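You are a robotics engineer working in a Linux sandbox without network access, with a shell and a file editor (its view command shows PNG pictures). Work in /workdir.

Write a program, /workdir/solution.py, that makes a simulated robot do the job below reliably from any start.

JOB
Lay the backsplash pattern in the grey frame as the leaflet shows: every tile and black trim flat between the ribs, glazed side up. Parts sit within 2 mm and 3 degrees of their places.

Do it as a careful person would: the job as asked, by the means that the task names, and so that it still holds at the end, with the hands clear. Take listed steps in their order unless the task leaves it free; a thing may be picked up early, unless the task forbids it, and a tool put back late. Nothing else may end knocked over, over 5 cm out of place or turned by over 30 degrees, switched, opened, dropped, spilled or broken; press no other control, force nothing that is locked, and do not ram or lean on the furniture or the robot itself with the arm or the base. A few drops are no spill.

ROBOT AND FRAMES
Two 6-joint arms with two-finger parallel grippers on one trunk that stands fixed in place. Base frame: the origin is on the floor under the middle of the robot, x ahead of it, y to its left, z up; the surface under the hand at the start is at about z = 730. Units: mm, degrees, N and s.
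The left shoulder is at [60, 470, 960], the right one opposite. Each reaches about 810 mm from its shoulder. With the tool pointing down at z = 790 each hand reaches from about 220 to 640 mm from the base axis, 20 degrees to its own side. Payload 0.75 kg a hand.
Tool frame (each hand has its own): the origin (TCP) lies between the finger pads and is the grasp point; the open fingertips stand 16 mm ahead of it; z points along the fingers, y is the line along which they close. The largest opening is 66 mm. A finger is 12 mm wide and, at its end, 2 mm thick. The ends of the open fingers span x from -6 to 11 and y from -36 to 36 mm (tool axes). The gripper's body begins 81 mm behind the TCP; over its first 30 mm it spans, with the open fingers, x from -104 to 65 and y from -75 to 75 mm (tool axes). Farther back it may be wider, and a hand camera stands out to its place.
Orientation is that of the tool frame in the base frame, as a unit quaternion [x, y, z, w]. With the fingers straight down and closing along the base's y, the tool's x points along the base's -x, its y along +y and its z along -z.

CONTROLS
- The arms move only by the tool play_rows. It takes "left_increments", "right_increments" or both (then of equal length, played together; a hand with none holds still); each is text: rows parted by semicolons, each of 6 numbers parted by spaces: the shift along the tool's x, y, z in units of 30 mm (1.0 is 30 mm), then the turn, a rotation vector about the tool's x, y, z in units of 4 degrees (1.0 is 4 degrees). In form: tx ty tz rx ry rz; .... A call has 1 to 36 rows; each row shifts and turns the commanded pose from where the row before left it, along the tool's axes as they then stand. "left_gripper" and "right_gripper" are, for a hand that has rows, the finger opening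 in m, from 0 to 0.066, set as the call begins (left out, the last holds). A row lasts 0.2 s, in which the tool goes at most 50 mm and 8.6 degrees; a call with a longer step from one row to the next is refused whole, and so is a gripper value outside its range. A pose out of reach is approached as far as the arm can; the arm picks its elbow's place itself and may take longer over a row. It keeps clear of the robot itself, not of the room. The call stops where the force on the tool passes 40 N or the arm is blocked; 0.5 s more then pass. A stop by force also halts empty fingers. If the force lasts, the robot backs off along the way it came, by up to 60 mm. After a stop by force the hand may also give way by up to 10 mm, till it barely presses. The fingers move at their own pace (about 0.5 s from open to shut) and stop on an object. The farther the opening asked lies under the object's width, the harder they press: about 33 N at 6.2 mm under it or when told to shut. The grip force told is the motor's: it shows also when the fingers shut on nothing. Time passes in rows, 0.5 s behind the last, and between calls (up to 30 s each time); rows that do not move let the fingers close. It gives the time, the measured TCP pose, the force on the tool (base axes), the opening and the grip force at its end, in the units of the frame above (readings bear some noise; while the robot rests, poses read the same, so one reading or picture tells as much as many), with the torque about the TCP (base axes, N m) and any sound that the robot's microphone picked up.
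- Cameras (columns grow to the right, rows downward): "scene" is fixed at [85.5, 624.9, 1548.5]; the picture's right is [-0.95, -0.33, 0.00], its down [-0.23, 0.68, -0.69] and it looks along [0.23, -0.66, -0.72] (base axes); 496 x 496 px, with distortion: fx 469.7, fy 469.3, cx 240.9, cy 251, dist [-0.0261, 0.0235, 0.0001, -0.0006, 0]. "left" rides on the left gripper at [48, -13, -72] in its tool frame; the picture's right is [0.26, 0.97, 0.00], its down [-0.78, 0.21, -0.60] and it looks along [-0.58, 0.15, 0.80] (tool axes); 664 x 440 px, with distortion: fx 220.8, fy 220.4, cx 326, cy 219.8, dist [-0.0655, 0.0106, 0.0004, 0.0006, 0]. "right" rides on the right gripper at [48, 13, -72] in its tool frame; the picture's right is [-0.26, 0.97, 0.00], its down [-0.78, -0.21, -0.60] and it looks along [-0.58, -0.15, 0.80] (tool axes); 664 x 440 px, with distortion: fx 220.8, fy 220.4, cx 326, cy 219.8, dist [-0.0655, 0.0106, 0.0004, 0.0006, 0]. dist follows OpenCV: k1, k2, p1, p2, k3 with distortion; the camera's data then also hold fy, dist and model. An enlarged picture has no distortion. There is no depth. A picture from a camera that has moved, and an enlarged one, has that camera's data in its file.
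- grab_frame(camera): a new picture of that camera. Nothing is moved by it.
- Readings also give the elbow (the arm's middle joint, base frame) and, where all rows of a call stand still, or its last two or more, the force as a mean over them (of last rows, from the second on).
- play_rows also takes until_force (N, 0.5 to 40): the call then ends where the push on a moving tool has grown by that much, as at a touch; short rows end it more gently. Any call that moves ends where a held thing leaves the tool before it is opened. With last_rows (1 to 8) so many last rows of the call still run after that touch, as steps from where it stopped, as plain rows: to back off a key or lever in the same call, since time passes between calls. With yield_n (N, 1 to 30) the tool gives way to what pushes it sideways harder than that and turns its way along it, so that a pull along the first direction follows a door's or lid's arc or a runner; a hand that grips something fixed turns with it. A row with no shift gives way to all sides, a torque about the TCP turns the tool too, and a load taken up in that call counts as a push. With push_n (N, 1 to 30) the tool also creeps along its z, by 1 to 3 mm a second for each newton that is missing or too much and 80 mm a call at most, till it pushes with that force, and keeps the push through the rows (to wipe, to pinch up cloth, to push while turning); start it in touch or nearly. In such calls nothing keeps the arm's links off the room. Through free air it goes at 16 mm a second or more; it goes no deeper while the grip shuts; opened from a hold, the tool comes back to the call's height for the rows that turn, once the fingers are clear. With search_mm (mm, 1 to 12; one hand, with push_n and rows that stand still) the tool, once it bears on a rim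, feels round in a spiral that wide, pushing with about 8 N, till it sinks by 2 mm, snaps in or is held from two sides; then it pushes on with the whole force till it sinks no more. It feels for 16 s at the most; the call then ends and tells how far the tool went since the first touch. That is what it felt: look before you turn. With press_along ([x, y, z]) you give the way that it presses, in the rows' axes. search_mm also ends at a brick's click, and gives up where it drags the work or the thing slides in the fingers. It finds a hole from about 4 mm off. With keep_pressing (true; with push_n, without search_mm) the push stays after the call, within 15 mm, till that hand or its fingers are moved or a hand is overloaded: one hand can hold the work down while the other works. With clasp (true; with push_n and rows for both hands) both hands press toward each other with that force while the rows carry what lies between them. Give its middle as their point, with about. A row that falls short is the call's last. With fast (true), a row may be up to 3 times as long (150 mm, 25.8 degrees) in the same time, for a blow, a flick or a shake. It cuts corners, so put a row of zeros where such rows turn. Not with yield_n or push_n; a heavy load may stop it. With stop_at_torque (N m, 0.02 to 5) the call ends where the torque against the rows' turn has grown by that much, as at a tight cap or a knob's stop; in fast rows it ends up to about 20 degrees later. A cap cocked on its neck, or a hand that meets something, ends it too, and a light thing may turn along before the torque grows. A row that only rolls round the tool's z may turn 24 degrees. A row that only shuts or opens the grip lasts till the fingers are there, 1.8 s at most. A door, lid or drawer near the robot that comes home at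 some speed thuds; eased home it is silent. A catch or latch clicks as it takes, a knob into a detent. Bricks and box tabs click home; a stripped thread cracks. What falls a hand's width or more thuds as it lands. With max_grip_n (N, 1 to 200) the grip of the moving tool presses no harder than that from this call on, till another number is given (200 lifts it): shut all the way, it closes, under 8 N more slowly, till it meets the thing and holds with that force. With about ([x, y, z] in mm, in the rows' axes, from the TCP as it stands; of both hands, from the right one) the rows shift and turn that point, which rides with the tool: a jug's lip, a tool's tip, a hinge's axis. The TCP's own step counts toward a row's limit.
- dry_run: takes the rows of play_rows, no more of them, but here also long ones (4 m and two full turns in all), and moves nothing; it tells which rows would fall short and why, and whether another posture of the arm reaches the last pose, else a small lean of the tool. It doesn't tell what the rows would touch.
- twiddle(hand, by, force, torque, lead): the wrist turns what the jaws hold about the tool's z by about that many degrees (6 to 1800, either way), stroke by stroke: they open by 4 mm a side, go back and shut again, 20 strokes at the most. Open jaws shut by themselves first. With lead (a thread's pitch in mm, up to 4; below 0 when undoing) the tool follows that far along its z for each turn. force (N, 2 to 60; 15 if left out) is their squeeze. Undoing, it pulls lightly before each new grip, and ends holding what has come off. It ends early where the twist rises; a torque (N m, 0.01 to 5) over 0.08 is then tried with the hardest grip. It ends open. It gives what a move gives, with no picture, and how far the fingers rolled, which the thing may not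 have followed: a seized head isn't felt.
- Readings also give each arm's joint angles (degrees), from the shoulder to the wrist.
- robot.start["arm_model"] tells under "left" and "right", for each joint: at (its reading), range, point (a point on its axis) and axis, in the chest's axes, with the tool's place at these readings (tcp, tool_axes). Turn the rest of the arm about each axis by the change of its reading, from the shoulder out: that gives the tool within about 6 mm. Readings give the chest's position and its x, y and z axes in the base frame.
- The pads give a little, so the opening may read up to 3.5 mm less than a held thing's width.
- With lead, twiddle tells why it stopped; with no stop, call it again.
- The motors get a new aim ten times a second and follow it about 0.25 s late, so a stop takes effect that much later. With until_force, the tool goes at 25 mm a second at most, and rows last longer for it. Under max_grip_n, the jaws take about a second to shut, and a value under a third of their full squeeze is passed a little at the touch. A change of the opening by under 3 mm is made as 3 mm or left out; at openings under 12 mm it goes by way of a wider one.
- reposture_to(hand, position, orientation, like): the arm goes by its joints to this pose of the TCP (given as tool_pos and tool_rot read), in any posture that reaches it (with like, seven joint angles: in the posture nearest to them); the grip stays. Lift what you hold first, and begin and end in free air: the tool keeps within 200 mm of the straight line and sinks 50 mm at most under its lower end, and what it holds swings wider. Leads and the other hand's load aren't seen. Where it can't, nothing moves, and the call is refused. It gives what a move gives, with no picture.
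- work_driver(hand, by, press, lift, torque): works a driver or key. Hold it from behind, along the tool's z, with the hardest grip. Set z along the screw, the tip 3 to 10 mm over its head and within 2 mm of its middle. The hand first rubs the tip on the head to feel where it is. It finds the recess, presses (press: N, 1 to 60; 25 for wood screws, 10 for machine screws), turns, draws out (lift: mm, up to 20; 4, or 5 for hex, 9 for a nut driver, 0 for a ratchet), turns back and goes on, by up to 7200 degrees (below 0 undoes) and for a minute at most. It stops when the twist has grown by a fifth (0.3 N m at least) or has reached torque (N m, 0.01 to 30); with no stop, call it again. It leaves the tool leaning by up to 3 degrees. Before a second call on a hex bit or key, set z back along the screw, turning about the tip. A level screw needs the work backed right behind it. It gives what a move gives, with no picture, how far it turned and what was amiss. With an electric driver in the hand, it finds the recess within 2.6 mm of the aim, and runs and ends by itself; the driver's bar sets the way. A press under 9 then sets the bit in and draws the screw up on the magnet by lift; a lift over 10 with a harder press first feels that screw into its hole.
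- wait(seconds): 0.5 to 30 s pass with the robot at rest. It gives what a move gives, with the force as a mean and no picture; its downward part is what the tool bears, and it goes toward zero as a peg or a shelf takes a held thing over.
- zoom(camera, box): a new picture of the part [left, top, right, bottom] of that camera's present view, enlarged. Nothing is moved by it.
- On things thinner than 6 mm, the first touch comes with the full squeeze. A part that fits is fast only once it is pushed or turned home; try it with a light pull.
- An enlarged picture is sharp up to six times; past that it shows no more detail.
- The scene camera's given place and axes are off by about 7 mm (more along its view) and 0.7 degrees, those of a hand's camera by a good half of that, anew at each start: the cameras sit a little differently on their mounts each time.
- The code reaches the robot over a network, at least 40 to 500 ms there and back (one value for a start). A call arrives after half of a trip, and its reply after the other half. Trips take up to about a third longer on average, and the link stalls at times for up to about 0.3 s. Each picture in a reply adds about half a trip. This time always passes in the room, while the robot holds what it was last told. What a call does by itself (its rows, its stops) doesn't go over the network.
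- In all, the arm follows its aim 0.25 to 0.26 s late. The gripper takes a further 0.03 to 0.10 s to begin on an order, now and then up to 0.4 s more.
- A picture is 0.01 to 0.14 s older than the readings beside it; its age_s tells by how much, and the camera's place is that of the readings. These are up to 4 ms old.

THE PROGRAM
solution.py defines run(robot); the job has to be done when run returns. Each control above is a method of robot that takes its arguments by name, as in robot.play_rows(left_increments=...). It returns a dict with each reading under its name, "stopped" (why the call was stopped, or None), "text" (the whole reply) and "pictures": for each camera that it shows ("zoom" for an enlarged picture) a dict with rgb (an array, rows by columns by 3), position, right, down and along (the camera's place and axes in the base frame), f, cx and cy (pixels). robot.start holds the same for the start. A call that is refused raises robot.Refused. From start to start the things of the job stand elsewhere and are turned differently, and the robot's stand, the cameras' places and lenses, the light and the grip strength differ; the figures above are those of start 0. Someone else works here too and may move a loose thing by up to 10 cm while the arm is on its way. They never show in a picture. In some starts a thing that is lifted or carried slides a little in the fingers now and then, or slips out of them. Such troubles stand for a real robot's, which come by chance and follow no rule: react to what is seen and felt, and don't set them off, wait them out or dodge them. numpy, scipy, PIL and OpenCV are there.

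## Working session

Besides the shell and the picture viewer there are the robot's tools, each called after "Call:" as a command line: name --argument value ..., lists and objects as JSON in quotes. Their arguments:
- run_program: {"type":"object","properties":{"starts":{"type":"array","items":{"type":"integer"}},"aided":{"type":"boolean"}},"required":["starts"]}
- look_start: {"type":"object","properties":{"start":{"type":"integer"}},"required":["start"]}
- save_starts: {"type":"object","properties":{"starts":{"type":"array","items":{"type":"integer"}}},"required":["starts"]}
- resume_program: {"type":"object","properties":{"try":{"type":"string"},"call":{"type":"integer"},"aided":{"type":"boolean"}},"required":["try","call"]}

Start 0 reads:
time_s: 0.0
left_tool_pos: [351.2, 23.4, 985.9]
left_tool_rot: [0.003, 1.0, 0.008, -0.005]
left_ft_force: [-1.0, 0.9, 0.7]
left_wrist_torque: [-0.06, 0.0, -0.02]
left_opening: 66.0
left_finger_force: 0.1
left_joint angles: [56.9, 40.1, 0.0, 43.2, 0.0, 97.7, 56.6]
left_elbow: [189.9, 269.9, 1151.0]
right_tool_pos: [426.1, -330.8, 1031.9]
right_tool_rot: [-0.002, 1.0, -0.002, -0.006]
right_ft_force: [-0.8, -0.4, 0.4]
right_wrist_torque: [0.02, 0.04, 0.0]
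right_opening: 66.0
right_finger_force: 0.0
right_joint angles: [20.8, 6.9, 0.0, 86.8, 0.1, 87.1, 20.5]
right_elbow: [148.9, -435.9, 1250.9]
chest position: [-0.0, 0.0, 960.0]
chest axes: [[1.0, 0.0, 0.0], [0.0, 1.0, 0.0], [0.0, 0.0, 1.0]]
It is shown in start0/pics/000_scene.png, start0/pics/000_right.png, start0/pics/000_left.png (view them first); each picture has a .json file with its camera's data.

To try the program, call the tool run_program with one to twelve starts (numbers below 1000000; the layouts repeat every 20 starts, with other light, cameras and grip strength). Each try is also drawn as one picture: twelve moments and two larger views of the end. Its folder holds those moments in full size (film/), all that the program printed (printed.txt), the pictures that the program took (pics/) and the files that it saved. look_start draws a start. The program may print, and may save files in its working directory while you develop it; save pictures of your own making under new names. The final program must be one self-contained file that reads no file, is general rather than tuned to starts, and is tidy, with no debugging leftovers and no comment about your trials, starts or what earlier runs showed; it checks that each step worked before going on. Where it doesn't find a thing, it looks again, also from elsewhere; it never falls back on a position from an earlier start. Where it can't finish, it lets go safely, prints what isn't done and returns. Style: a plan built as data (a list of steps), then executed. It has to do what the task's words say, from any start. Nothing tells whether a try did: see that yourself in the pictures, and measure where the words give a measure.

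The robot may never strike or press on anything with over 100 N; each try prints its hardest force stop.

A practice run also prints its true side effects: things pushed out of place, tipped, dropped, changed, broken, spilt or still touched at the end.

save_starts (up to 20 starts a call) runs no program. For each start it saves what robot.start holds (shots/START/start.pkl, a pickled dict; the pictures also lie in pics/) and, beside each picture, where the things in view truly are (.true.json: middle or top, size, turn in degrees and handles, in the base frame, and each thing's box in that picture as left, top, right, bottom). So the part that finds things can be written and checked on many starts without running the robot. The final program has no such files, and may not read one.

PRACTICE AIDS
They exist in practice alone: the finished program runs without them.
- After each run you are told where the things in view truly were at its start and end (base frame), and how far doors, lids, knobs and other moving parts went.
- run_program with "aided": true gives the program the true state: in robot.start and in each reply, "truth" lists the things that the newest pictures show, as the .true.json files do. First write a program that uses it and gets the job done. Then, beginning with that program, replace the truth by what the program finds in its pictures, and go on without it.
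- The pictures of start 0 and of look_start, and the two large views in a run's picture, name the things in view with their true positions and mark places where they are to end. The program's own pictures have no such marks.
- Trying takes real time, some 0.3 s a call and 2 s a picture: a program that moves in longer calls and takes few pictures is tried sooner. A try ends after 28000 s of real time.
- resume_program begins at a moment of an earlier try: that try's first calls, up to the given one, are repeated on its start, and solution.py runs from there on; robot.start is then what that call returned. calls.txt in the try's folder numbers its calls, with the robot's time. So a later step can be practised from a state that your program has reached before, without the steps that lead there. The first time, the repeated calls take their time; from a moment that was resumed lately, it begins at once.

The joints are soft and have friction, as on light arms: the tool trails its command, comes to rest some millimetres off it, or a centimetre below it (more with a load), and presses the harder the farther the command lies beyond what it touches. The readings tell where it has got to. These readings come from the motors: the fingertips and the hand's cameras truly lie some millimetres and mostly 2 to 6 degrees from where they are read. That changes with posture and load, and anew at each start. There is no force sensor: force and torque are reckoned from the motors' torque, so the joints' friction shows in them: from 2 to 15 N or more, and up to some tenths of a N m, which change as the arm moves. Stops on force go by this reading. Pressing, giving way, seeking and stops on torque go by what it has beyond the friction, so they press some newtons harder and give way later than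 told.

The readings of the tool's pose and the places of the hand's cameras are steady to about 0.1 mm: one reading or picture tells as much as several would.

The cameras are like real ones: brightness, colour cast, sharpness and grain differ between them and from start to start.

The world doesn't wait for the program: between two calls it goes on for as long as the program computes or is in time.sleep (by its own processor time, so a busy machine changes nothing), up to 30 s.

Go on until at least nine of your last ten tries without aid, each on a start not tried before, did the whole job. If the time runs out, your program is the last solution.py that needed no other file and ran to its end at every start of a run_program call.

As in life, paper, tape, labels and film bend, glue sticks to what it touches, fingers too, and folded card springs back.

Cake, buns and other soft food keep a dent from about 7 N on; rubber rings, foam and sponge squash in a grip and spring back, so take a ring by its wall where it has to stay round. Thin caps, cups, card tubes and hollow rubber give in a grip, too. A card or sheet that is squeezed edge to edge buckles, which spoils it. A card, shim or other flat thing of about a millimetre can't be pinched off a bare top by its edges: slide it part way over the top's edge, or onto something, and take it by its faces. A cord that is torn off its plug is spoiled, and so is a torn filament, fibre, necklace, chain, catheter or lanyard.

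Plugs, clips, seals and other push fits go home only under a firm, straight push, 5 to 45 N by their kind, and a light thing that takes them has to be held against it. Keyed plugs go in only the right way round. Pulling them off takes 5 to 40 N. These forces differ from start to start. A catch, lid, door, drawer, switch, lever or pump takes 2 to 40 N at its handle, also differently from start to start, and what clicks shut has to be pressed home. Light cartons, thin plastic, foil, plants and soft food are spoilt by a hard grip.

```bash
cd /workdir; ls -laR . | head -50; cat start0/pics/*.json | head -150; nproc; free -g; python3 -V
```

```text
.:
total 16
drwxr-xr-x  4 agent agent 4096 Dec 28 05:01 .
drwxr-xr-x 22 root  root  4096 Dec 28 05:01 ..
drwxr-xr-x  2 agent agent 4096 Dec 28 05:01 pics
drwxr-xr-x  3 agent agent 4096 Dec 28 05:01 start0

./pics:
total 8
drwxr-xr-x 2 agent agent 4096 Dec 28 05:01 .
drwxr-xr-x 4 agent agent 4096 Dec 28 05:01 ..

./start0:
total 12
drwxr-xr-x 3 agent agent 4096 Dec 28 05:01 .
drwxr-xr-x 4 agent agent 4096 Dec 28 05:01 ..
drwxr-xr-x 2 agent agent 4096 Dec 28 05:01 pics

./start0/pics:
total 1196
drwxr-xr-x 2 agent agent   4096 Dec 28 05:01 .
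drwxr-xr-x 3 agent agent   4096 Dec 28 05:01 ..
-rw-r--r-- 1 agent agent    271 Jan  1  1970 000_left.json
-rw-r--r-- 1 agent agent 445169 Jan  1  1970 000_left.png
-rw-r--r-- 1 agent agent    276 Jan  1  1970 000_right.json
-rw-r--r-- 1 agent agent 384702 Jan  1  1970 000_right.png
-rw-r--r-- 1 agent agent    275 Jan  1  1970 000_scene.json
-rw-r--r-- 1 agent agent 369167 Jan  1  1970 000_scene.png
{"position": [302.8, 9.3, 1058.8], "right": [-0.2504, 0.968, 0.0167], "down": [0.7824, 0.1922, 0.5923], "along": [0.5701, 0.1614, -0.8056], "f": 220.8, "cx": 326.0, "cy": 219.8, "fy": 220.4, "dist": [-0.0655, 0.0106, 0.0004, 0.0006, 0], "model": "radial", "age_s": 0.045}{"position": [378.5, -318.2, 1104.2], "right": [0.2529, 0.9675, -0.0065], "down": [0.7835, -0.2009, 0.588], "along": [0.5675, -0.1538, -0.8088], "f": 220.8, "cx": 326.0, "cy": 219.8, "fy": 220.4, "dist": [-0.0655, 0.0106, 0.0004, 0.0006, 0], "model": "radial", "age_s": 0.018}{"position": [85.5, 624.9, 1548.5], "right": [-0.9454, -0.3258, 0.0], "down": [-0.2348, 0.6812, -0.6934], "along": [0.2259, -0.6556, -0.7205], "f": 469.7, "cx": 240.9, "cy": 251.0, "fy": 469.3, "dist": [-0.0261, 0.0235, 0.0001, -0.0006, 0], "model": "radial", "age_s": 0.098}2
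               total        used        free      shared  buff/cache   available
Mem:               3           0           3           0           0           3
Swap:              0           0           0
Python 3.13.15
```

View /workdir/start0/pics/000_scene.png

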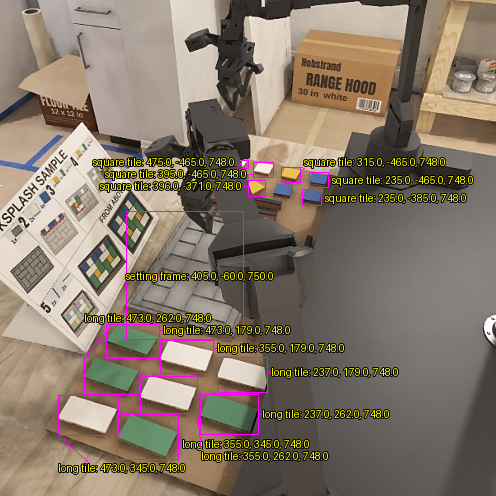

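View /workdir/start0/pics/000_left.png

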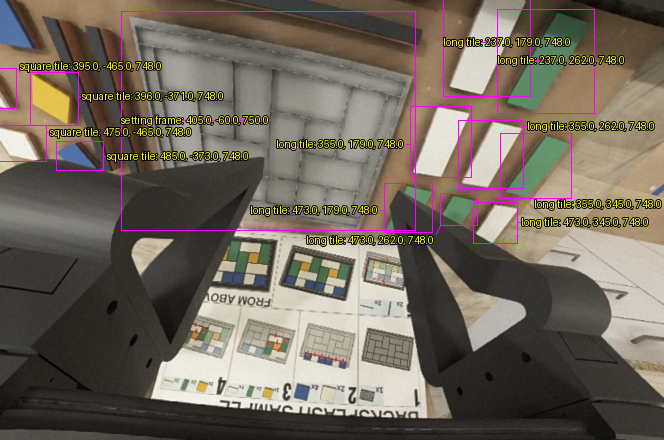

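View /workdir/start0/pics/000_right.png

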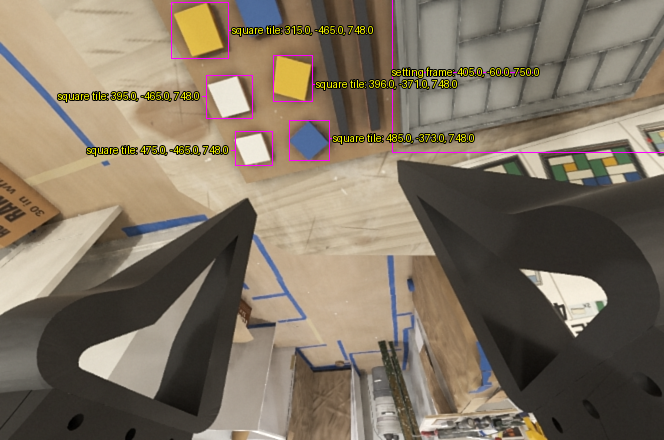

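Call:
save_starts --starts '[0,1,2,3,4,5,6,7,8,9,10,11,12,13,14,15,16,17,18,19]'

```text
shots/0: start.pkl, pics/000_scene.true.json, pics/000_right.true.json, pics/000_left.true.json
shots/1: start.pkl, pics/000_scene.true.json, pics/000_right.true.json, pics/000_left.true.json
shots/2: start.pkl, pics/000_scene.true.json, pics/000_right.true.json, pics/000_left.true.json
shots/3: start.pkl, pics/000_scene.true.json, pics/000_right.true.json, pics/000_left.true.json
shots/4: start.pkl, pics/000_scene.true.json, pics/000_right.true.json, pics/000_left.true.json
shots/5: start.pkl, pics/000_scene.true.json, pics/000_right.true.json, pics/000_left.true.json
shots/6: start.pkl, pics/000_scene.true.json, pics/000_right.true.json, pics/000_left.true.json
shots/7: start.pkl, pics/000_scene.true.json, pics/000_right.true.json, pics/000_left.true.json
shots/8: start.pkl, pics/000_scene.true.json, pics/000_right.true.json, pics/000_left.true.json
shots/9: start.pkl, pics/000_scene.true.json, pics/000_right.true.json, pics/000_left.true.json
shots/10: start.pkl, pics/000_scene.true.json, pics/000_right.true.json, pics/000_left.true.json
shots/11: start.pkl, pics/000_scene.true.json, pics/000_right.true.json, pics/000_left.true.json
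shots/12: start.pkl, pics/000_scene.true.json, pics/000_right.true.json, pics/000_left.true.json
shots/13: start.pkl, pics/000_scene.true.json, pics/000_right.true.json, pics/000_left.true.json
shots/14: start.pkl, pics/000_scene.true.json, pics/000_right.true.json, pics/000_left.true.json
shots/15: start.pkl, pics/000_scene.true.json, pics/000_right.true.json, pics/000_left.true.json
shots/16: start.pkl, pics/000_scene.true.json, pics/000_right.true.json, pics/000_left.true.json
shots/17: start.pkl, pics/000_scene.true.json, pics/000_right.true.json, pics/000_left.true.json
shots/18: start.pkl, pics/000_scene.true.json, pics/000_right.true.json, pics/000_left.true.json
shots/19: start.pkl, pics/000_scene.true.json, pics/000_right.true.json, pics/000_left.true.json
```

```bash
cd /workdir; ls -R shots/0; cat shots/0/pics/000_scene.true.json; echo; python3 -c "
import pickle
s=pickle.load(open('shots/0/start.pkl','rb'))
for k,v in s.items():
    if k=='pictures':
        for c,p in v.items(): print(c,{a:(b.shape if a=='rgb' else b) for a,b in p.items()})
    else: print(k,repr(v))
"; pip list 2>/dev/null
```

```text
shots/0:
pics
start.pkl

shots/0/pics:
000_left.json
000_left.png
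000_left.true.json
000_right.json
000_right.png
000_right.true.json
000_scene.json
000_scene.png
000_scene.true.json
{"time_s": 0.0, "things": [{"name": "setting frame", "centre": [405.0, -60.0, 750.0], "size": [338.0, 242.0, 17.0], "yaw": -90.0, "tilt": 0, "foot_top_z": [742.0, 759.0], "box": [126, 211, 243, 339]}, {"name": "long tile", "centre": [355.0, 179.0, 748.0], "size": [93.0, 45.0, 12.0], "yaw": 3.0, "tilt": 0, "foot_top_z": [742.0, 754.0], "box": [160, 340, 213, 373]}, {"name": "long tile", "centre": [355.0, 345.0, 748.0], "size": [93.0, 45.0, 12.0], "yaw": -2.0, "tilt": 0, "foot_top_z": [742.0, 754.0], "box": [117, 414, 178, 459]}, {"name": "long tile", "centre": [473.0, 262.0, 748.0], "size": [93.0, 45.0, 12.0], "yaw": 0.0, "tilt": 0, "foot_top_z": [742.0, 754.0], "box": [84, 357, 139, 394]}, {"name": "long tile", "centre": [237.0, 179.0, 748.0], "size": [93.0, 45.0, 12.0], "yaw": 2.0, "tilt": 0, "foot_top_z": [742.0, 754.0], "box": [217, 357, 267, 392]}, {"name": "square tile", "centre": [396.0, -371.0, 748.0], "size": [45.0, 45.0, 12.0], "yaw": -119.0, "tilt": 0, "foot_top_z": [742.0, 754.0], "box": [248, 180, 265, 196]}, {"name": "long tile", "centre": [355.0, 262.0, 748.0], "size": [93.0, 45.0, 12.0], "yaw": 3.0, "tilt": 0, "foot_top_z": [742.0, 754.0], "box": [140, 376, 197, 413]}, {"name": "long tile", "centre": [473.0, 179.0, 748.0], "size": [93.0, 45.0, 12.0], "yaw": -2.0, "tilt": 0, "foot_top_z": [742.0, 754.0], "box": [106, 324, 159, 358]}, {"name": "long tile", "centre": [237.0, 262.0, 748.0], "size": [93.0, 45.0, 12.0], "yaw": 0.0, "tilt": 0, "foot_top_z": [742.0, 754.0], "box": [200, 394, 258, 434]}, {"name": "long tile", "centre": [473.0, 345.0, 748.0], "size": [93.0, 45.0, 12.0], "yaw": 2.0, "tilt": 0, "foot_top_z": [742.0, 754.0], "box": [58,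 395, 118, 435]}, {"name": "square tile", "centre": [315.0, -465.0, 748.0], "size": [45.0, 45.0, 12.0], "yaw": -93.0, "tilt": 0, "foot_top_z": [742.0, 754.0], "box": [281, 167, 300, 182]}, {"name": "square tile", "centre": [235.0, -385.0, 748.0], "size": [45.0, 45.0, 12.0], "yaw": -87.0, "tilt": 0, "foot_top_z": [742.0, 754.0], "box": [302, 189, 321, 205]}, {"name": "square tile", "centre": [395.0, -465.0, 748.0], "size": [45.0, 45.0, 12.0], "yaw": -92.0, "tilt": 0, "foot_top_z": [742.0, 754.0], "box": [253, 162, 273, 177]}, {"name": "square tile", "centre": [485.0, -373.0, 748.0], "size": [45.0, 45.0, 12.0], "yaw": 118.0, "tilt": 0, "foot_top_z": [742.0, 754.0]}, {"name": "square tile", "centre": [235.0, -465.0, 748.0], "size": [45.0, 45.0, 12.0], "yaw": -88.0, "tilt": 0, "foot_top_z": [742.0, 754.0], "box": [309, 172, 328, 187]}, {"name": "square tile", "centre": [475.0, -465.0, 748.0], "size": [45.0, 45.0, 12.0], "yaw": -93.0, "tilt": 0, "foot_top_z": [742.0, 754.0], "box": [241, 160, 248, 168]}]}
stopped None
text 'time_s: 0.0\nleft_tool_pos: [351.2, 23.4, 985.9]\nleft_tool_rot: [0.003, 1.0, 0.008, -0.005]\nleft_ft_force: [-1.0, 0.9, 0.7]\nleft_wrist_torque: [-0.06, 0.0, -0.02]\nleft_opening: 66.0\nleft_finger_force: 0.1\nleft_joint angles: [56.9, 40.1, 0.0, 43.2, 0.0, 97.7, 56.6]\nleft_elbow: [189.9, 269.9, 1151.0]\nright_tool_pos: [426.1, -330.8, 1031.9]\nright_tool_rot: [-0.002, 1.0, -0.002, -0.006]\nright_ft_force: [-0.8, -0.4, 0.4]\nright_wrist_torque: [0.02, 0.04, 0.0]\nright_opening: 66.0\nright_finger_force: 0.0\nright_joint angles: [20.8, 6.9, 0.0, 86.8, 0.1, 87.1, 20.5]\nright_elbow: [148.9, -435.9, 1250.9]\nchest position: [-0.0, 0.0, 960.0]\nchest axes: [[1.0, 0.0, 0.0], [0.0, 1.0, 0.0], [0.0, 0.0, 1.0]]'
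time_s 0.0
left_tool_pos [351.2, 23.4, 985.9]
left_tool_rot [0.003, 1.0, 0.008, -0.005]
left_ft_force [-1.0, 0.9, 0.7]
left_wrist_torque [-0.06, 0.0, -0.02]
left_opening 66.0
left_finger_force 0.1
left_joint angles [56.9, 40.1, 0.0, 43.2, 0.0, 97.7, 56.6]
left_elbow [189.9, 269.9, 1151.0]
right_tool_pos [426.1, -330.8, 1031.9]
right_tool_rot [-0.002, 1.0, -0.002, -0.006]
right_ft_force [-0.8, -0.4, 0.4]
right_wrist_torque [0.02, 0.04, 0.0]
right_opening 66.0
right_finger_force 0.0
right_joint angles [20.8, 6.9, 0.0, 86.8, 0.1, 87.1, 20.5]
right_elbow [148.9, -435.9, 1250.9]
chest position [-0.0, 0.0, 960.0]
chest axes [[1.0, 0.0, 0.0], [0.0, 1.0, 0.0], [0.0, 0.0, 1.0]]
scene {'position': array([  85.5,  624.9, 1548.5]), 'right': array([-0.9454, -0.3258,  0.    ]), 'down': array([-0.2348,  0.6812, -0.6934]), 'along': array([ 0.2259, -0.6556, -0.7205]), 'f': 469.7, 'cx': 240.9, 'cy': 251.0, 'fy': 469.3, 'dist': array([-0.0261,  0.0235,  0.0001, -0.0006,  0.    ]), 'model': 'radial', 'age_s': 0.098, 'rgb': (496, 496, 3)}
right {'position': array([ 378.5, -318.2, 1104.2]), 'right': array([ 0.2529,  0.9675, -0.0065]), 'down': array([ 0.7835, -0.2009,  0.588 ]), 'along': array([ 0.5675, -0.1538, -0.8088]), 'f': 220.8, 'cx': 326.0, 'cy': 219.8, 'fy': 220.4, 'dist': array([-0.0655,  0.0106,  0.0004,  0.0006,  0.    ]), 'model': 'radial', 'age_s': 0.018, 'rgb': (440, 664, 3)}
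left {'position': array([ 302.8,    9.3, 1058.8]), 'right': array([-0.2504,  0.968 ,  0.0167]), 'down': array([0.7824, 0.1922, 0.5923]), 'along': array([ 0.5701,  0.1614, -0.8056]), 'f': 220.8, 'cx': 326.0, 'cy': 219.8, 'fy': 220.4, 'dist': array([-0.0655,  0.0106,  0.0004,  0.0006,  0.    ]), 'model': 'radial', 'age_s': 0.045, 'rgb': (440, 664, 3)}
arm_model {'left': {'at': [56.91, 40.13, 0.0, 43.24, 0.02, 97.7, 56.56], 'range': [[-175.0, 175.0], [-104.0, 70.0], [0.0, 0.0], [2.0, 178.0], [-175.0, 175.0], [-105.0, 126.0], [-175.0, 175.0]], 'point': [[60.0, 470.0, -48.0], [60.0, 470.0, 0.0], [60.0, 470.0, 0.0], [190.4, 269.9, 191.0], [298.9, 103.4, 214.1], [353.1, 20.2, 225.6], [352.0, 21.8, 120.9]], 'axis': [[0.0, 0.0, -1.0], [0.8378, 0.5459, 0.0], [0.0, 0.0, 0.0], [0.8378, 0.5459, 0.0], [-0.5423, 0.8322, -0.1154], [0.8379, 0.5459, -0.0004], [0.0105, -0.0155, 0.9998]], 'slides': [False, False, False, False, False, False, False], 'tcp': [351.1, 23.3, 25.9], 'tool_axes': [[-0.9999, 0.0053, 0.0098], [0.0054, 0.9999, 0.0154], [-0.0098, 0.0154, -0.9998]]}, 'right': {'at': [20.77, 6.86, 0.0, 86.81, 0.11, 87.11, 20.51], 'range': [[-175.0, 175.0], [-104.0, 70.0], [0.0, 0.0], [2.0, 178.0], [-175.0, 175.0], [-105.0, 126.0], [-175.0, 175.0]], 'point': [[60.0, -470.0, -48.0], [60.0, -470.0, 0.0], [60.0, -470.0, 0.0], [148.8, -436.3, 290.7], [335.4, -365.6, 278.0], [428.7, -330.2, 271.6], [427.3, -330.5, 166.9]], 'axis': [[0.0, 0.0, 1.0], [-0.3546, 0.935, 0.0], [0.0, 0.0, 0.0], [-0.3546, 0.935, 0.0], [0.9331, 0.3538, -0.0639], [-0.3544, 0.9351, 0.0019], [-0.0132, -0.003, -0.9999]], 'slides': [False, False, False, False, False, False, False], 'tcp': [426.1, -330.8, 71.9], 'tool_axes': [[-0.9999, -0.0035, 0.0125], [-0.0036, 1.0, -0.0029], [-0.0124, -0.003, -0.9999]]}}
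```

```bash
cd /workdir; mkdir -p v; python3 -c "
import pickle,numpy as np,cv2
ims=[]
for i in range(20):
    s=pickle.load(open(f'shots/{i}/start.pkl','rb'))
    ims.append(s['pictures']['scene']['rgb'])
    print(i,s['left_tool_pos'],s['right_tool_pos'],s['pictures']['scene']['position'],s['chest position'] if 'chest position' in s else '',ims[-1].shape)
for k in range(0,20,6):
    a=ims[k:k+6]
    while len(a)<6:a.append(a[0]*0)
    cv2.imwrite(f'v/scenes{k}.png',np.vstack([np.hstack(a[:3]),np.hstack(a[3:])])[...,::-1])
"
```

```text
0 [351.2, 23.4, 985.9] [426.1, -330.8, 1031.9] [  85.5  624.9 1548.5] [-0.0, 0.0, 960.0] (496, 496, 3)
1 [347.8, 55.4, 996.9] [340.0, -242.5, 1058.8] [-310.   803.7 1687.8] [-0.1, 0.0, 959.9] (496, 496, 3)
2 [319.0, 151.6, 1031.9] [334.7, -110.2, 1024.6] [-410.8  914.9 2213.9] [-0.0, 0.1, 960.0] (496, 496, 3)
3 [329.1, 127.3, 996.3] [326.1, -135.1, 1059.8] [-700.9 1593.5 2108. ] [-0.0, -0.1, 960.0] (496, 496, 3)
4 [360.3, 210.7, 1008.6] [335.7, -108.1, 1038.4] [ -36.3  682.1 1957.2] [-0.0, -0.1, 960.0] (496, 496, 3)
5 [335.5, 108.6, 1038.2] [307.1, -173.6, 1082.8] [ 188.3  829.3 1407.3] [-0.2, -0.0, 960.0] (496, 496, 3)
6 [350.4, 27.3, 973.9] [427.4, -372.5, 1054.5] [-182.4  564.  1965.9] [-0.1, 0.1, 960.2] (496, 496, 3)
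7 [417.1, 228.4, 1007.1] [325.3, -136.3, 1027.7] [ 458.7  881.6 1429.6] [0.0, 0.2, 960.1] (496, 496, 3)
8 [381.2, 169.3, 980.3] [373.1, -186.0, 1003.0] [ -17.  -758.5 1878.2] [-0.0, -0.0, 960.0] (496, 496, 3)
9 [332.9, 118.1, 1025.6] [386.3, -155.4, 982.2] [ 290.6  768.3 1516.6] [0.0, -0.1, 960.1] (496, 496, 3)
10 [323.7, 140.7, 1028.7] [324.4, -138.2, 1023.9] [-210.6 -542.  1415.1] [-0.1, -0.1, 959.8] (496, 496, 3)
11 [364.9, 203.0, 1021.9] [274.1, -89.5, 1074.7] [ 323.4 -727.5 1390.5] [0.1, 0.0, 959.9] (496, 496, 3)
12 [281.7, 62.3, 1058.4] [375.5, -234.4, 992.8] [  73.9 -651.2 1585.9] [-0.1, 0.1, 959.8] (496, 496, 3)
13 [278.0, 78.7, 1058.5] [418.2, -237.9, 989.8] [ 343.1  664.2 1659.1] [-0.1, -0.0, 960.0] (496, 496, 3)
14 [379.8, 172.6, 991.0] [358.1, -214.8, 1046.4] [ 210.6  555.8 1687.3] [0.0, -0.0, 960.0] (496, 496, 3)
15 [267.5, 109.4, 1077.4] [359.6, -211.8, 1053.3] [-364.8 1063.5 2124.9] [0.0, -0.1, 960.1] (496, 496, 3)
16 [277.5, 78.4, 1047.5] [308.9, -171.7, 1058.8] [ 189.1  772.7 1462.8] [-0.0, 0.0, 959.9] (496, 496, 3)
17 [328.9, 127.6, 1015.8] [325.3, -136.3, 1048.6] [ 384.4 -715.5 1482.5] [-0.0, -0.1, 959.8] (496, 496, 3)
18 [334.4, 112.8, 1021.1] [351.3, -225.9, 1012.7] [  77.5 -734.7 1965.7] [0.2, 0.0, 960.0] (496, 496, 3)
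19 [283.4, 51.6, 1044.6] [400.2, -283.5, 1054.1] [ 151.5 1064.2 1675.7] [-0.0, -0.2, 960.1] (496, 496, 3)
```

View /workdir/v/scenes0.png

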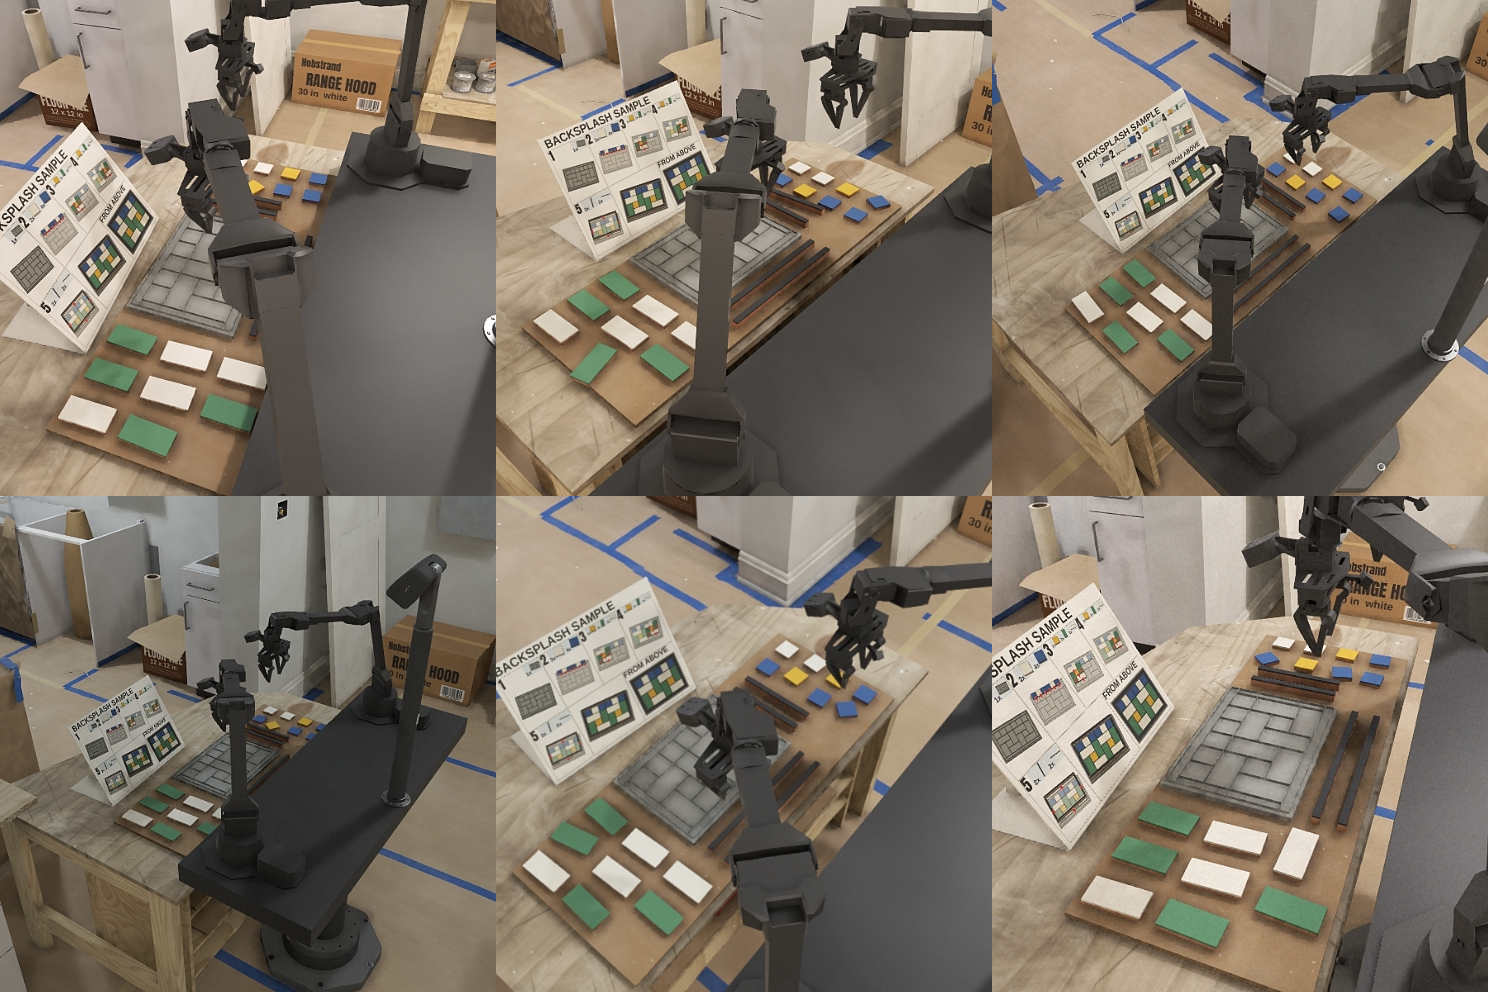

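View /workdir/v/scenes6.png

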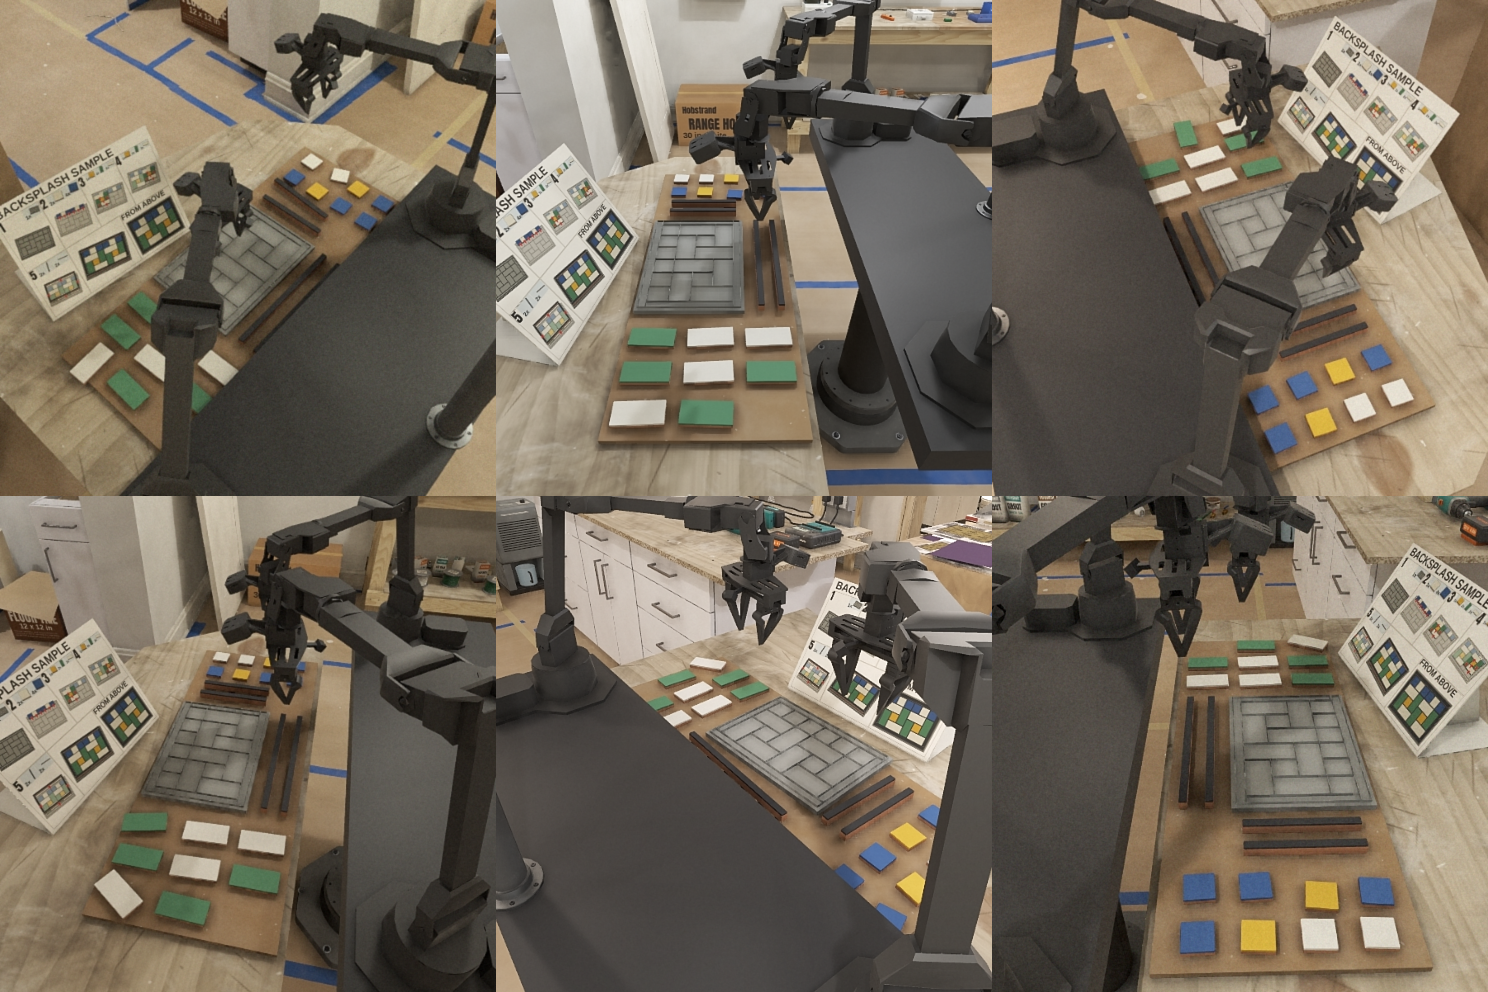

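View /workdir/v/scenes12.png

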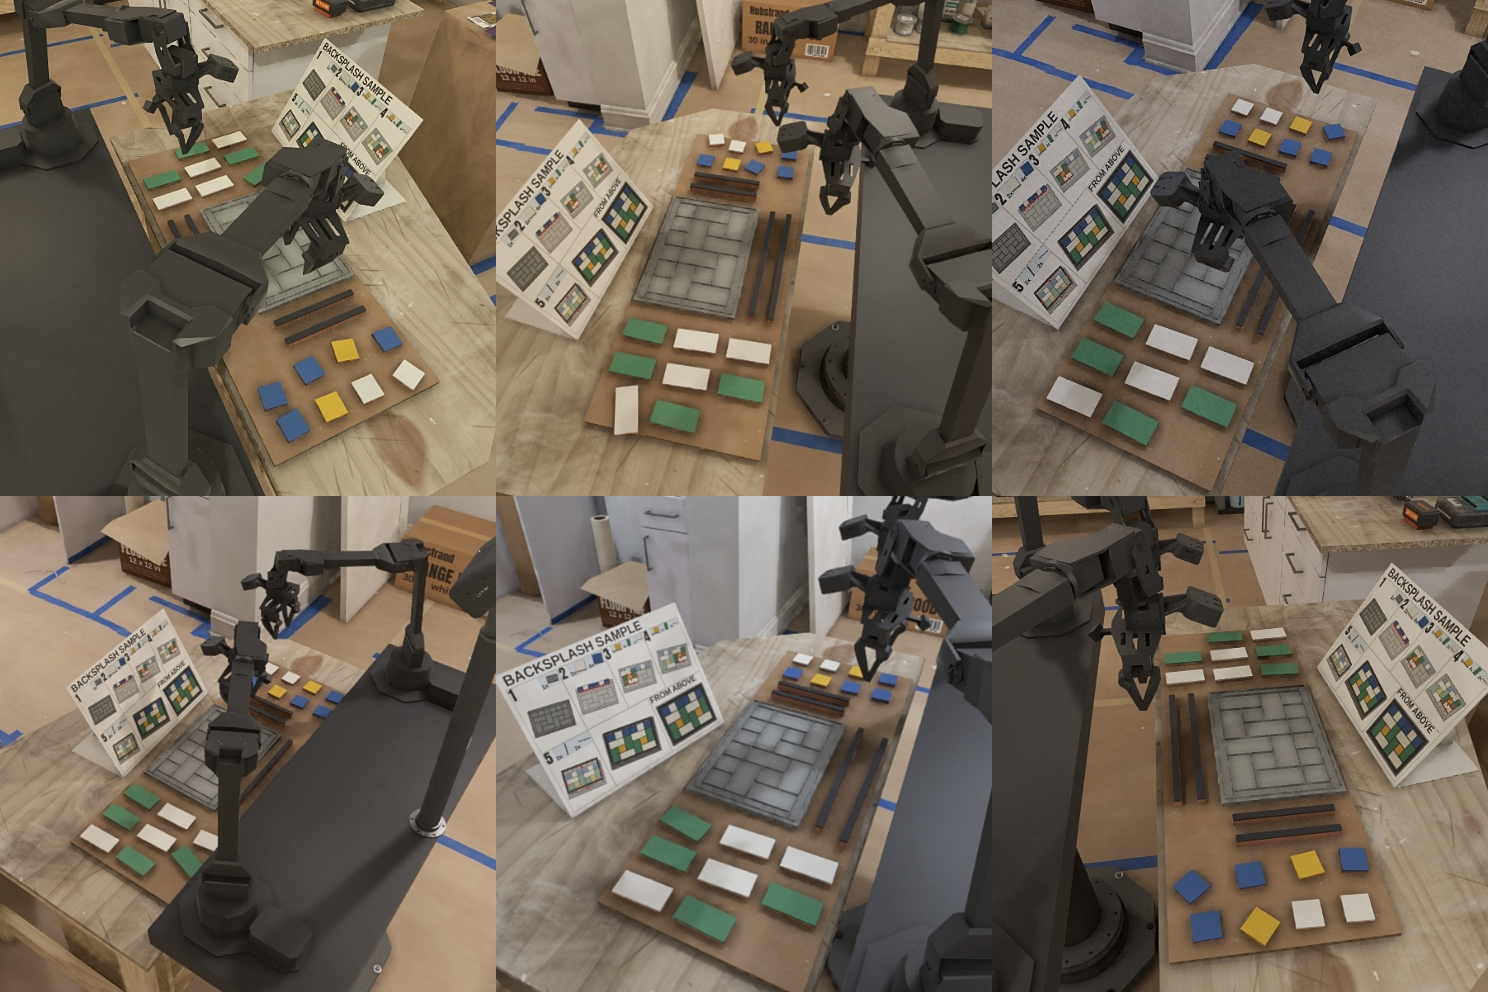

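```bash
cd /workdir; python3 -c "
import json,glob
for i in range(20):
    th={}
    for f in glob.glob(f'shots/{i}/pics/*.true.json'):
        for t in json.load(open(f))['things']:
            th[(t['name'],tuple(t['centre']))]=t
    print('---',i,len(th))
    for k in sorted(th):
        t=th[k]
        if i in (0,1,2) or 'tile' not in t['name']: print(t['name'],t['centre'],t['size'],t['yaw'],t['tilt'],{a:b for a,b in t.items() if a not in('name','centre','size','yaw','tilt','box')})
"
```

```text
--- 0 16
long tile [237.0, 179.0, 748.0] [93.0, 45.0, 12.0] 2.0 0 {'foot_top_z': [742.0, 754.0]}
long tile [237.0, 262.0, 748.0] [93.0, 45.0, 12.0] 0.0 0 {'foot_top_z': [742.0, 754.0]}
long tile [355.0, 179.0, 748.0] [93.0, 45.0, 12.0] 3.0 0 {'foot_top_z': [742.0, 754.0]}
long tile [355.0, 262.0, 748.0] [93.0, 45.0, 12.0] 3.0 0 {'foot_top_z': [742.0, 754.0]}
long tile [355.0, 345.0, 748.0] [93.0, 45.0, 12.0] -2.0 0 {'foot_top_z': [742.0, 754.0]}
long tile [473.0, 179.0, 748.0] [93.0, 45.0, 12.0] -2.0 0 {'foot_top_z': [742.0, 754.0]}
long tile [473.0, 262.0, 748.0] [93.0, 45.0, 12.0] 0.0 0 {'foot_top_z': [742.0, 754.0]}
long tile [473.0, 345.0, 748.0] [93.0, 45.0, 12.0] 2.0 0 {'foot_top_z': [742.0, 754.0]}
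setting frame [405.0, -60.0, 750.0] [338.0, 242.0, 17.0] -90.0 0 {'foot_top_z': [742.0, 759.0]}
square tile [235.0, -465.0, 748.0] [45.0, 45.0, 12.0] -88.0 0 {'foot_top_z': [742.0, 754.0]}
square tile [235.0, -385.0, 748.0] [45.0, 45.0, 12.0] -87.0 0 {'foot_top_z': [742.0, 754.0]}
square tile [315.0, -465.0, 748.0] [45.0, 45.0, 12.0] -93.0 0 {'foot_top_z': [742.0, 754.0]}
square tile [395.0, -465.0, 748.0] [45.0, 45.0, 12.0] -92.0 0 {'foot_top_z': [742.0, 754.0]}
square tile [396.0, -371.0, 748.0] [45.0, 45.0, 12.0] -119.0 0 {'foot_top_z': [742.0, 754.0]}
square tile [475.0, -465.0, 748.0] [45.0, 45.0, 12.0] -93.0 0 {'foot_top_z': [742.0, 754.0]}
square tile [485.0, -373.0, 748.0] [45.0, 45.0, 12.0] 118.0 0 {'foot_top_z': [742.0, 754.0]}
--- 1 16
long tile [337.0, 229.0, 748.0] [93.0, 45.0, 12.0] 2.0 0 {'foot_top_z': [742.0, 754.0]}
long tile [337.0, 312.0, 748.0] [93.0, 45.0, 12.0] 0.0 0 {'foot_top_z': [742.0, 754.0]}
long tile [436.0, 404.0, 748.0] [93.0, 45.0, 12.0] -75.0 0 {'foot_top_z': [742.0, 754.0]}
long tile [455.0, 229.0, 748.0] [93.0, 45.0, 12.0] 3.0 0 {'foot_top_z': [742.0, 754.0]}
long tile [455.0, 312.0, 748.0] [93.0, 45.0, 12.0] 3.0 0 {'foot_top_z': [742.0, 754.0]}
long tile [573.0, 229.0, 748.0] [93.0, 45.0, 12.0] -2.0 0 {'foot_top_z': [742.0, 754.0]}
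long tile [573.0, 312.0, 748.0] [93.0, 45.0, 12.0] 0.0 0 {'foot_top_z': [742.0, 754.0]}
long tile [573.0, 395.0, 748.0] [93.0, 45.0, 12.0] 2.0 0 {'foot_top_z': [742.0, 754.0]}
setting frame [505.0, -10.0, 750.0] [338.0, 242.0, 17.0] -90.0 0 {'foot_top_z': [742.0, 759.0]}
square tile [323.0, -420.0, 748.0] [45.0, 45.0, 12.0] -116.0 0 {'foot_top_z': [742.0, 754.0]}
square tile [335.0, -335.0, 748.0] [45.0, 45.0, 12.0] -87.0 0 {'foot_top_z': [742.0, 754.0]}
square tile [415.0, -415.0, 748.0] [45.0, 45.0, 12.0] -93.0 0 {'foot_top_z': [742.0, 754.0]}
square tile [495.0, -415.0, 748.0] [45.0, 45.0, 12.0] -92.0 0 {'foot_top_z': [742.0, 754.0]}
square tile [495.0, -335.0, 748.0] [45.0, 45.0, 12.0] -93.0 0 {'foot_top_z': [742.0, 754.0]}
square tile [575.0, -415.0, 748.0] [45.0, 45.0, 12.0] -93.0 0 {'foot_top_z': [742.0, 754.0]}
square tile [575.0, -335.0, 748.0] [45.0, 45.0, 12.0] -90.0 0 {'foot_top_z': [742.0, 754.0]}
--- 2 16
long tile [287.0, 329.0, 748.0] [93.0, 45.0, 12.0] 2.0 0 {'foot_top_z': [742.0, 754.0]}
long tile [287.0, 412.0, 748.0] [93.0, 45.0, 12.0] 0.0 0 {'foot_top_z': [742.0, 754.0]}
long tile [405.0, 329.0, 748.0] [93.0, 45.0, 12.0] 3.0 0 {'foot_top_z': [742.0, 754.0]}
long tile [405.0, 412.0, 748.0] [93.0, 45.0, 12.0] 3.0 0 {'foot_top_z': [742.0, 754.0]}
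long tile [405.0, 495.0, 748.0] [93.0, 45.0, 12.0] -2.0 0 {'foot_top_z': [742.0, 754.0]}
long tile [523.0, 329.0, 748.0] [93.0, 45.0, 12.0] -2.0 0 {'foot_top_z': [742.0, 754.0]}
long tile [523.0, 412.0, 748.0] [93.0, 45.0, 12.0] 0.0 0 {'foot_top_z': [742.0, 754.0]}
long tile [537.0, 497.0, 748.0] [93.0, 45.0, 12.0] -7.0 0 {'foot_top_z': [742.0, 754.0]}
setting frame [455.0, 90.0, 750.0] [338.0, 242.0, 17.0] -90.0 0 {'foot_top_z': [742.0, 759.0]}
square tile [268.0, -226.0, 748.0] [45.0, 45.0, 12.0] 174.0 0 {'foot_top_z': [742.0, 754.0]}
square tile [285.0, -315.0, 748.0] [45.0, 45.0, 12.0] -88.0 0 {'foot_top_z': [742.0, 754.0]}
square tile [365.0, -315.0, 748.0] [45.0, 45.0, 12.0] -93.0 0 {'foot_top_z': [742.0, 754.0]}
square tile [445.0, -315.0, 748.0] [45.0, 45.0, 12.0] -92.0 0 {'foot_top_z': [742.0, 754.0]}
square tile [445.0, -235.0, 748.0] [45.0, 45.0, 12.0] -93.0 0 {'foot_top_z': [742.0, 754.0]}
square tile [525.0, -315.0, 748.0] [45.0, 45.0, 12.0] -93.0 0 {'foot_top_z': [742.0, 754.0]}
square tile [525.0, -235.0, 748.0] [45.0, 45.0, 12.0] -90.0 0 {'foot_top_z': [742.0, 754.0]}
--- 3 16
setting frame [405.0, 40.0, 750.0] [338.0, 242.0, 17.0] -90.0 0 {'foot_top_z': [742.0, 759.0]}
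--- 4 16
setting frame [555.0, 90.0, 750.0] [338.0, 242.0, 17.0] -90.0 0 {'foot_top_z': [742.0, 759.0]}
--- 5 16
setting frame [455.0, 40.0, 750.0] [338.0, 242.0, 17.0] -90.0 0 {'foot_top_z': [742.0, 759.0]}
--- 6 16
setting frame [405.0, -60.0, 750.0] [338.0, 242.0, 17.0] -90.0 0 {'foot_top_z': [742.0, 759.0]}
--- 7 16
setting frame [555.0, 90.0, 750.0] [338.0, 242.0, 17.0] -90.0 0 {'foot_top_z': [742.0, 759.0]}
--- 8 16
setting frame [405.0, 40.0, 750.0] [338.0, 242.0, 17.0] -90.0 0 {'foot_top_z': [742.0, 759.0]}
--- 9 16
setting frame [505.0, 40.0, 750.0] [338.0, 242.0, 17.0] -90.0 0 {'foot_top_z': [742.0, 759.0]}
--- 10 16
setting frame [412.0, 82.0, 750.0] [338.0, 242.0, 17.0] -85.0 0 {'foot_top_z': [742.0, 759.0]}
--- 11 16
setting frame [455.0, 90.0, 750.0] [338.0, 242.0, 17.0] -90.0 0 {'foot_top_z': [742.0, 759.0]}
--- 12 16
setting frame [455.0, -10.0, 750.0] [338.0, 242.0, 17.0] -90.0 0 {'foot_top_z': [742.0, 759.0]}
--- 13 16
setting frame [555.0, 40.0, 750.0] [338.0, 242.0, 17.0] -90.0 0 {'foot_top_z': [742.0, 759.0]}
--- 14 16
setting frame [505.0, 40.0, 750.0] [338.0, 242.0, 17.0] -90.0 0 {'foot_top_z': [742.0, 759.0]}
--- 15 16
setting frame [405.0, 40.0, 750.0] [338.0, 242.0, 17.0] -90.0 0 {'foot_top_z': [742.0, 759.0]}
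--- 16 16
setting frame [455.0, 40.0, 750.0] [338.0, 242.0, 17.0] -90.0 0 {'foot_top_z': [742.0, 759.0]}
--- 17 16
setting frame [555.0, 40.0, 750.0] [338.0, 242.0, 17.0] -90.0 0 {'foot_top_z': [742.0, 759.0]}
--- 18 16
setting frame [505.0, -10.0, 750.0] [338.0, 242.0, 17.0] -90.0 0 {'foot_top_z': [742.0, 759.0]}
--- 19 16
setting frame [505.0, -10.0, 750.0] [338.0, 242.0, 17.0] -90.0 0 {'foot_top_z': [742.0, 759.0]}
```

```bash
cd /workdir; cat > solution.py <<'EOF'
import numpy as np, pickle
def run(robot):
    print({k:v for k,v in robot.start.items() if k not in('pictures','text','arm_model')})
    print([m for m in dir(robot) if not m.startswith('_')])
    r=robot.zoom(camera='left',box=[140,220,450,430])
    print(r.keys()); print(r['text'])
    print({a:(b.shape if a=='rgb' else b) for a,b in r['pictures']['zoom'].items()})
    r=robot.zoom(camera='left',box=[120,0,430,240])
    r=robot.zoom(camera='left',box=[190,230,340,320])
    r=robot.zoom(camera='left',box=[290,300,420,400])
    r=robot.zoom(camera='left',box=[170,300,300,400])
    r=robot.zoom(camera='left',box=[310,230,430,320])
    r=robot.zoom(camera='scene',box=[0,110,170,360])
    r=robot.grab_frame(camera='left')
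    print(r.keys()); print(r['text'])
    r=robot.play_rows(left_increments='0 0 0 0 0 0')
    print(r.keys()); print(r['text']); print(r['pictures'].keys())
    r=robot.dry_run(left_increments='0 0 10 0 0 0;10 0 0 0 0 0')
    print(r.keys()); print(r['text'])
EOF
```

```text
(no output)
```

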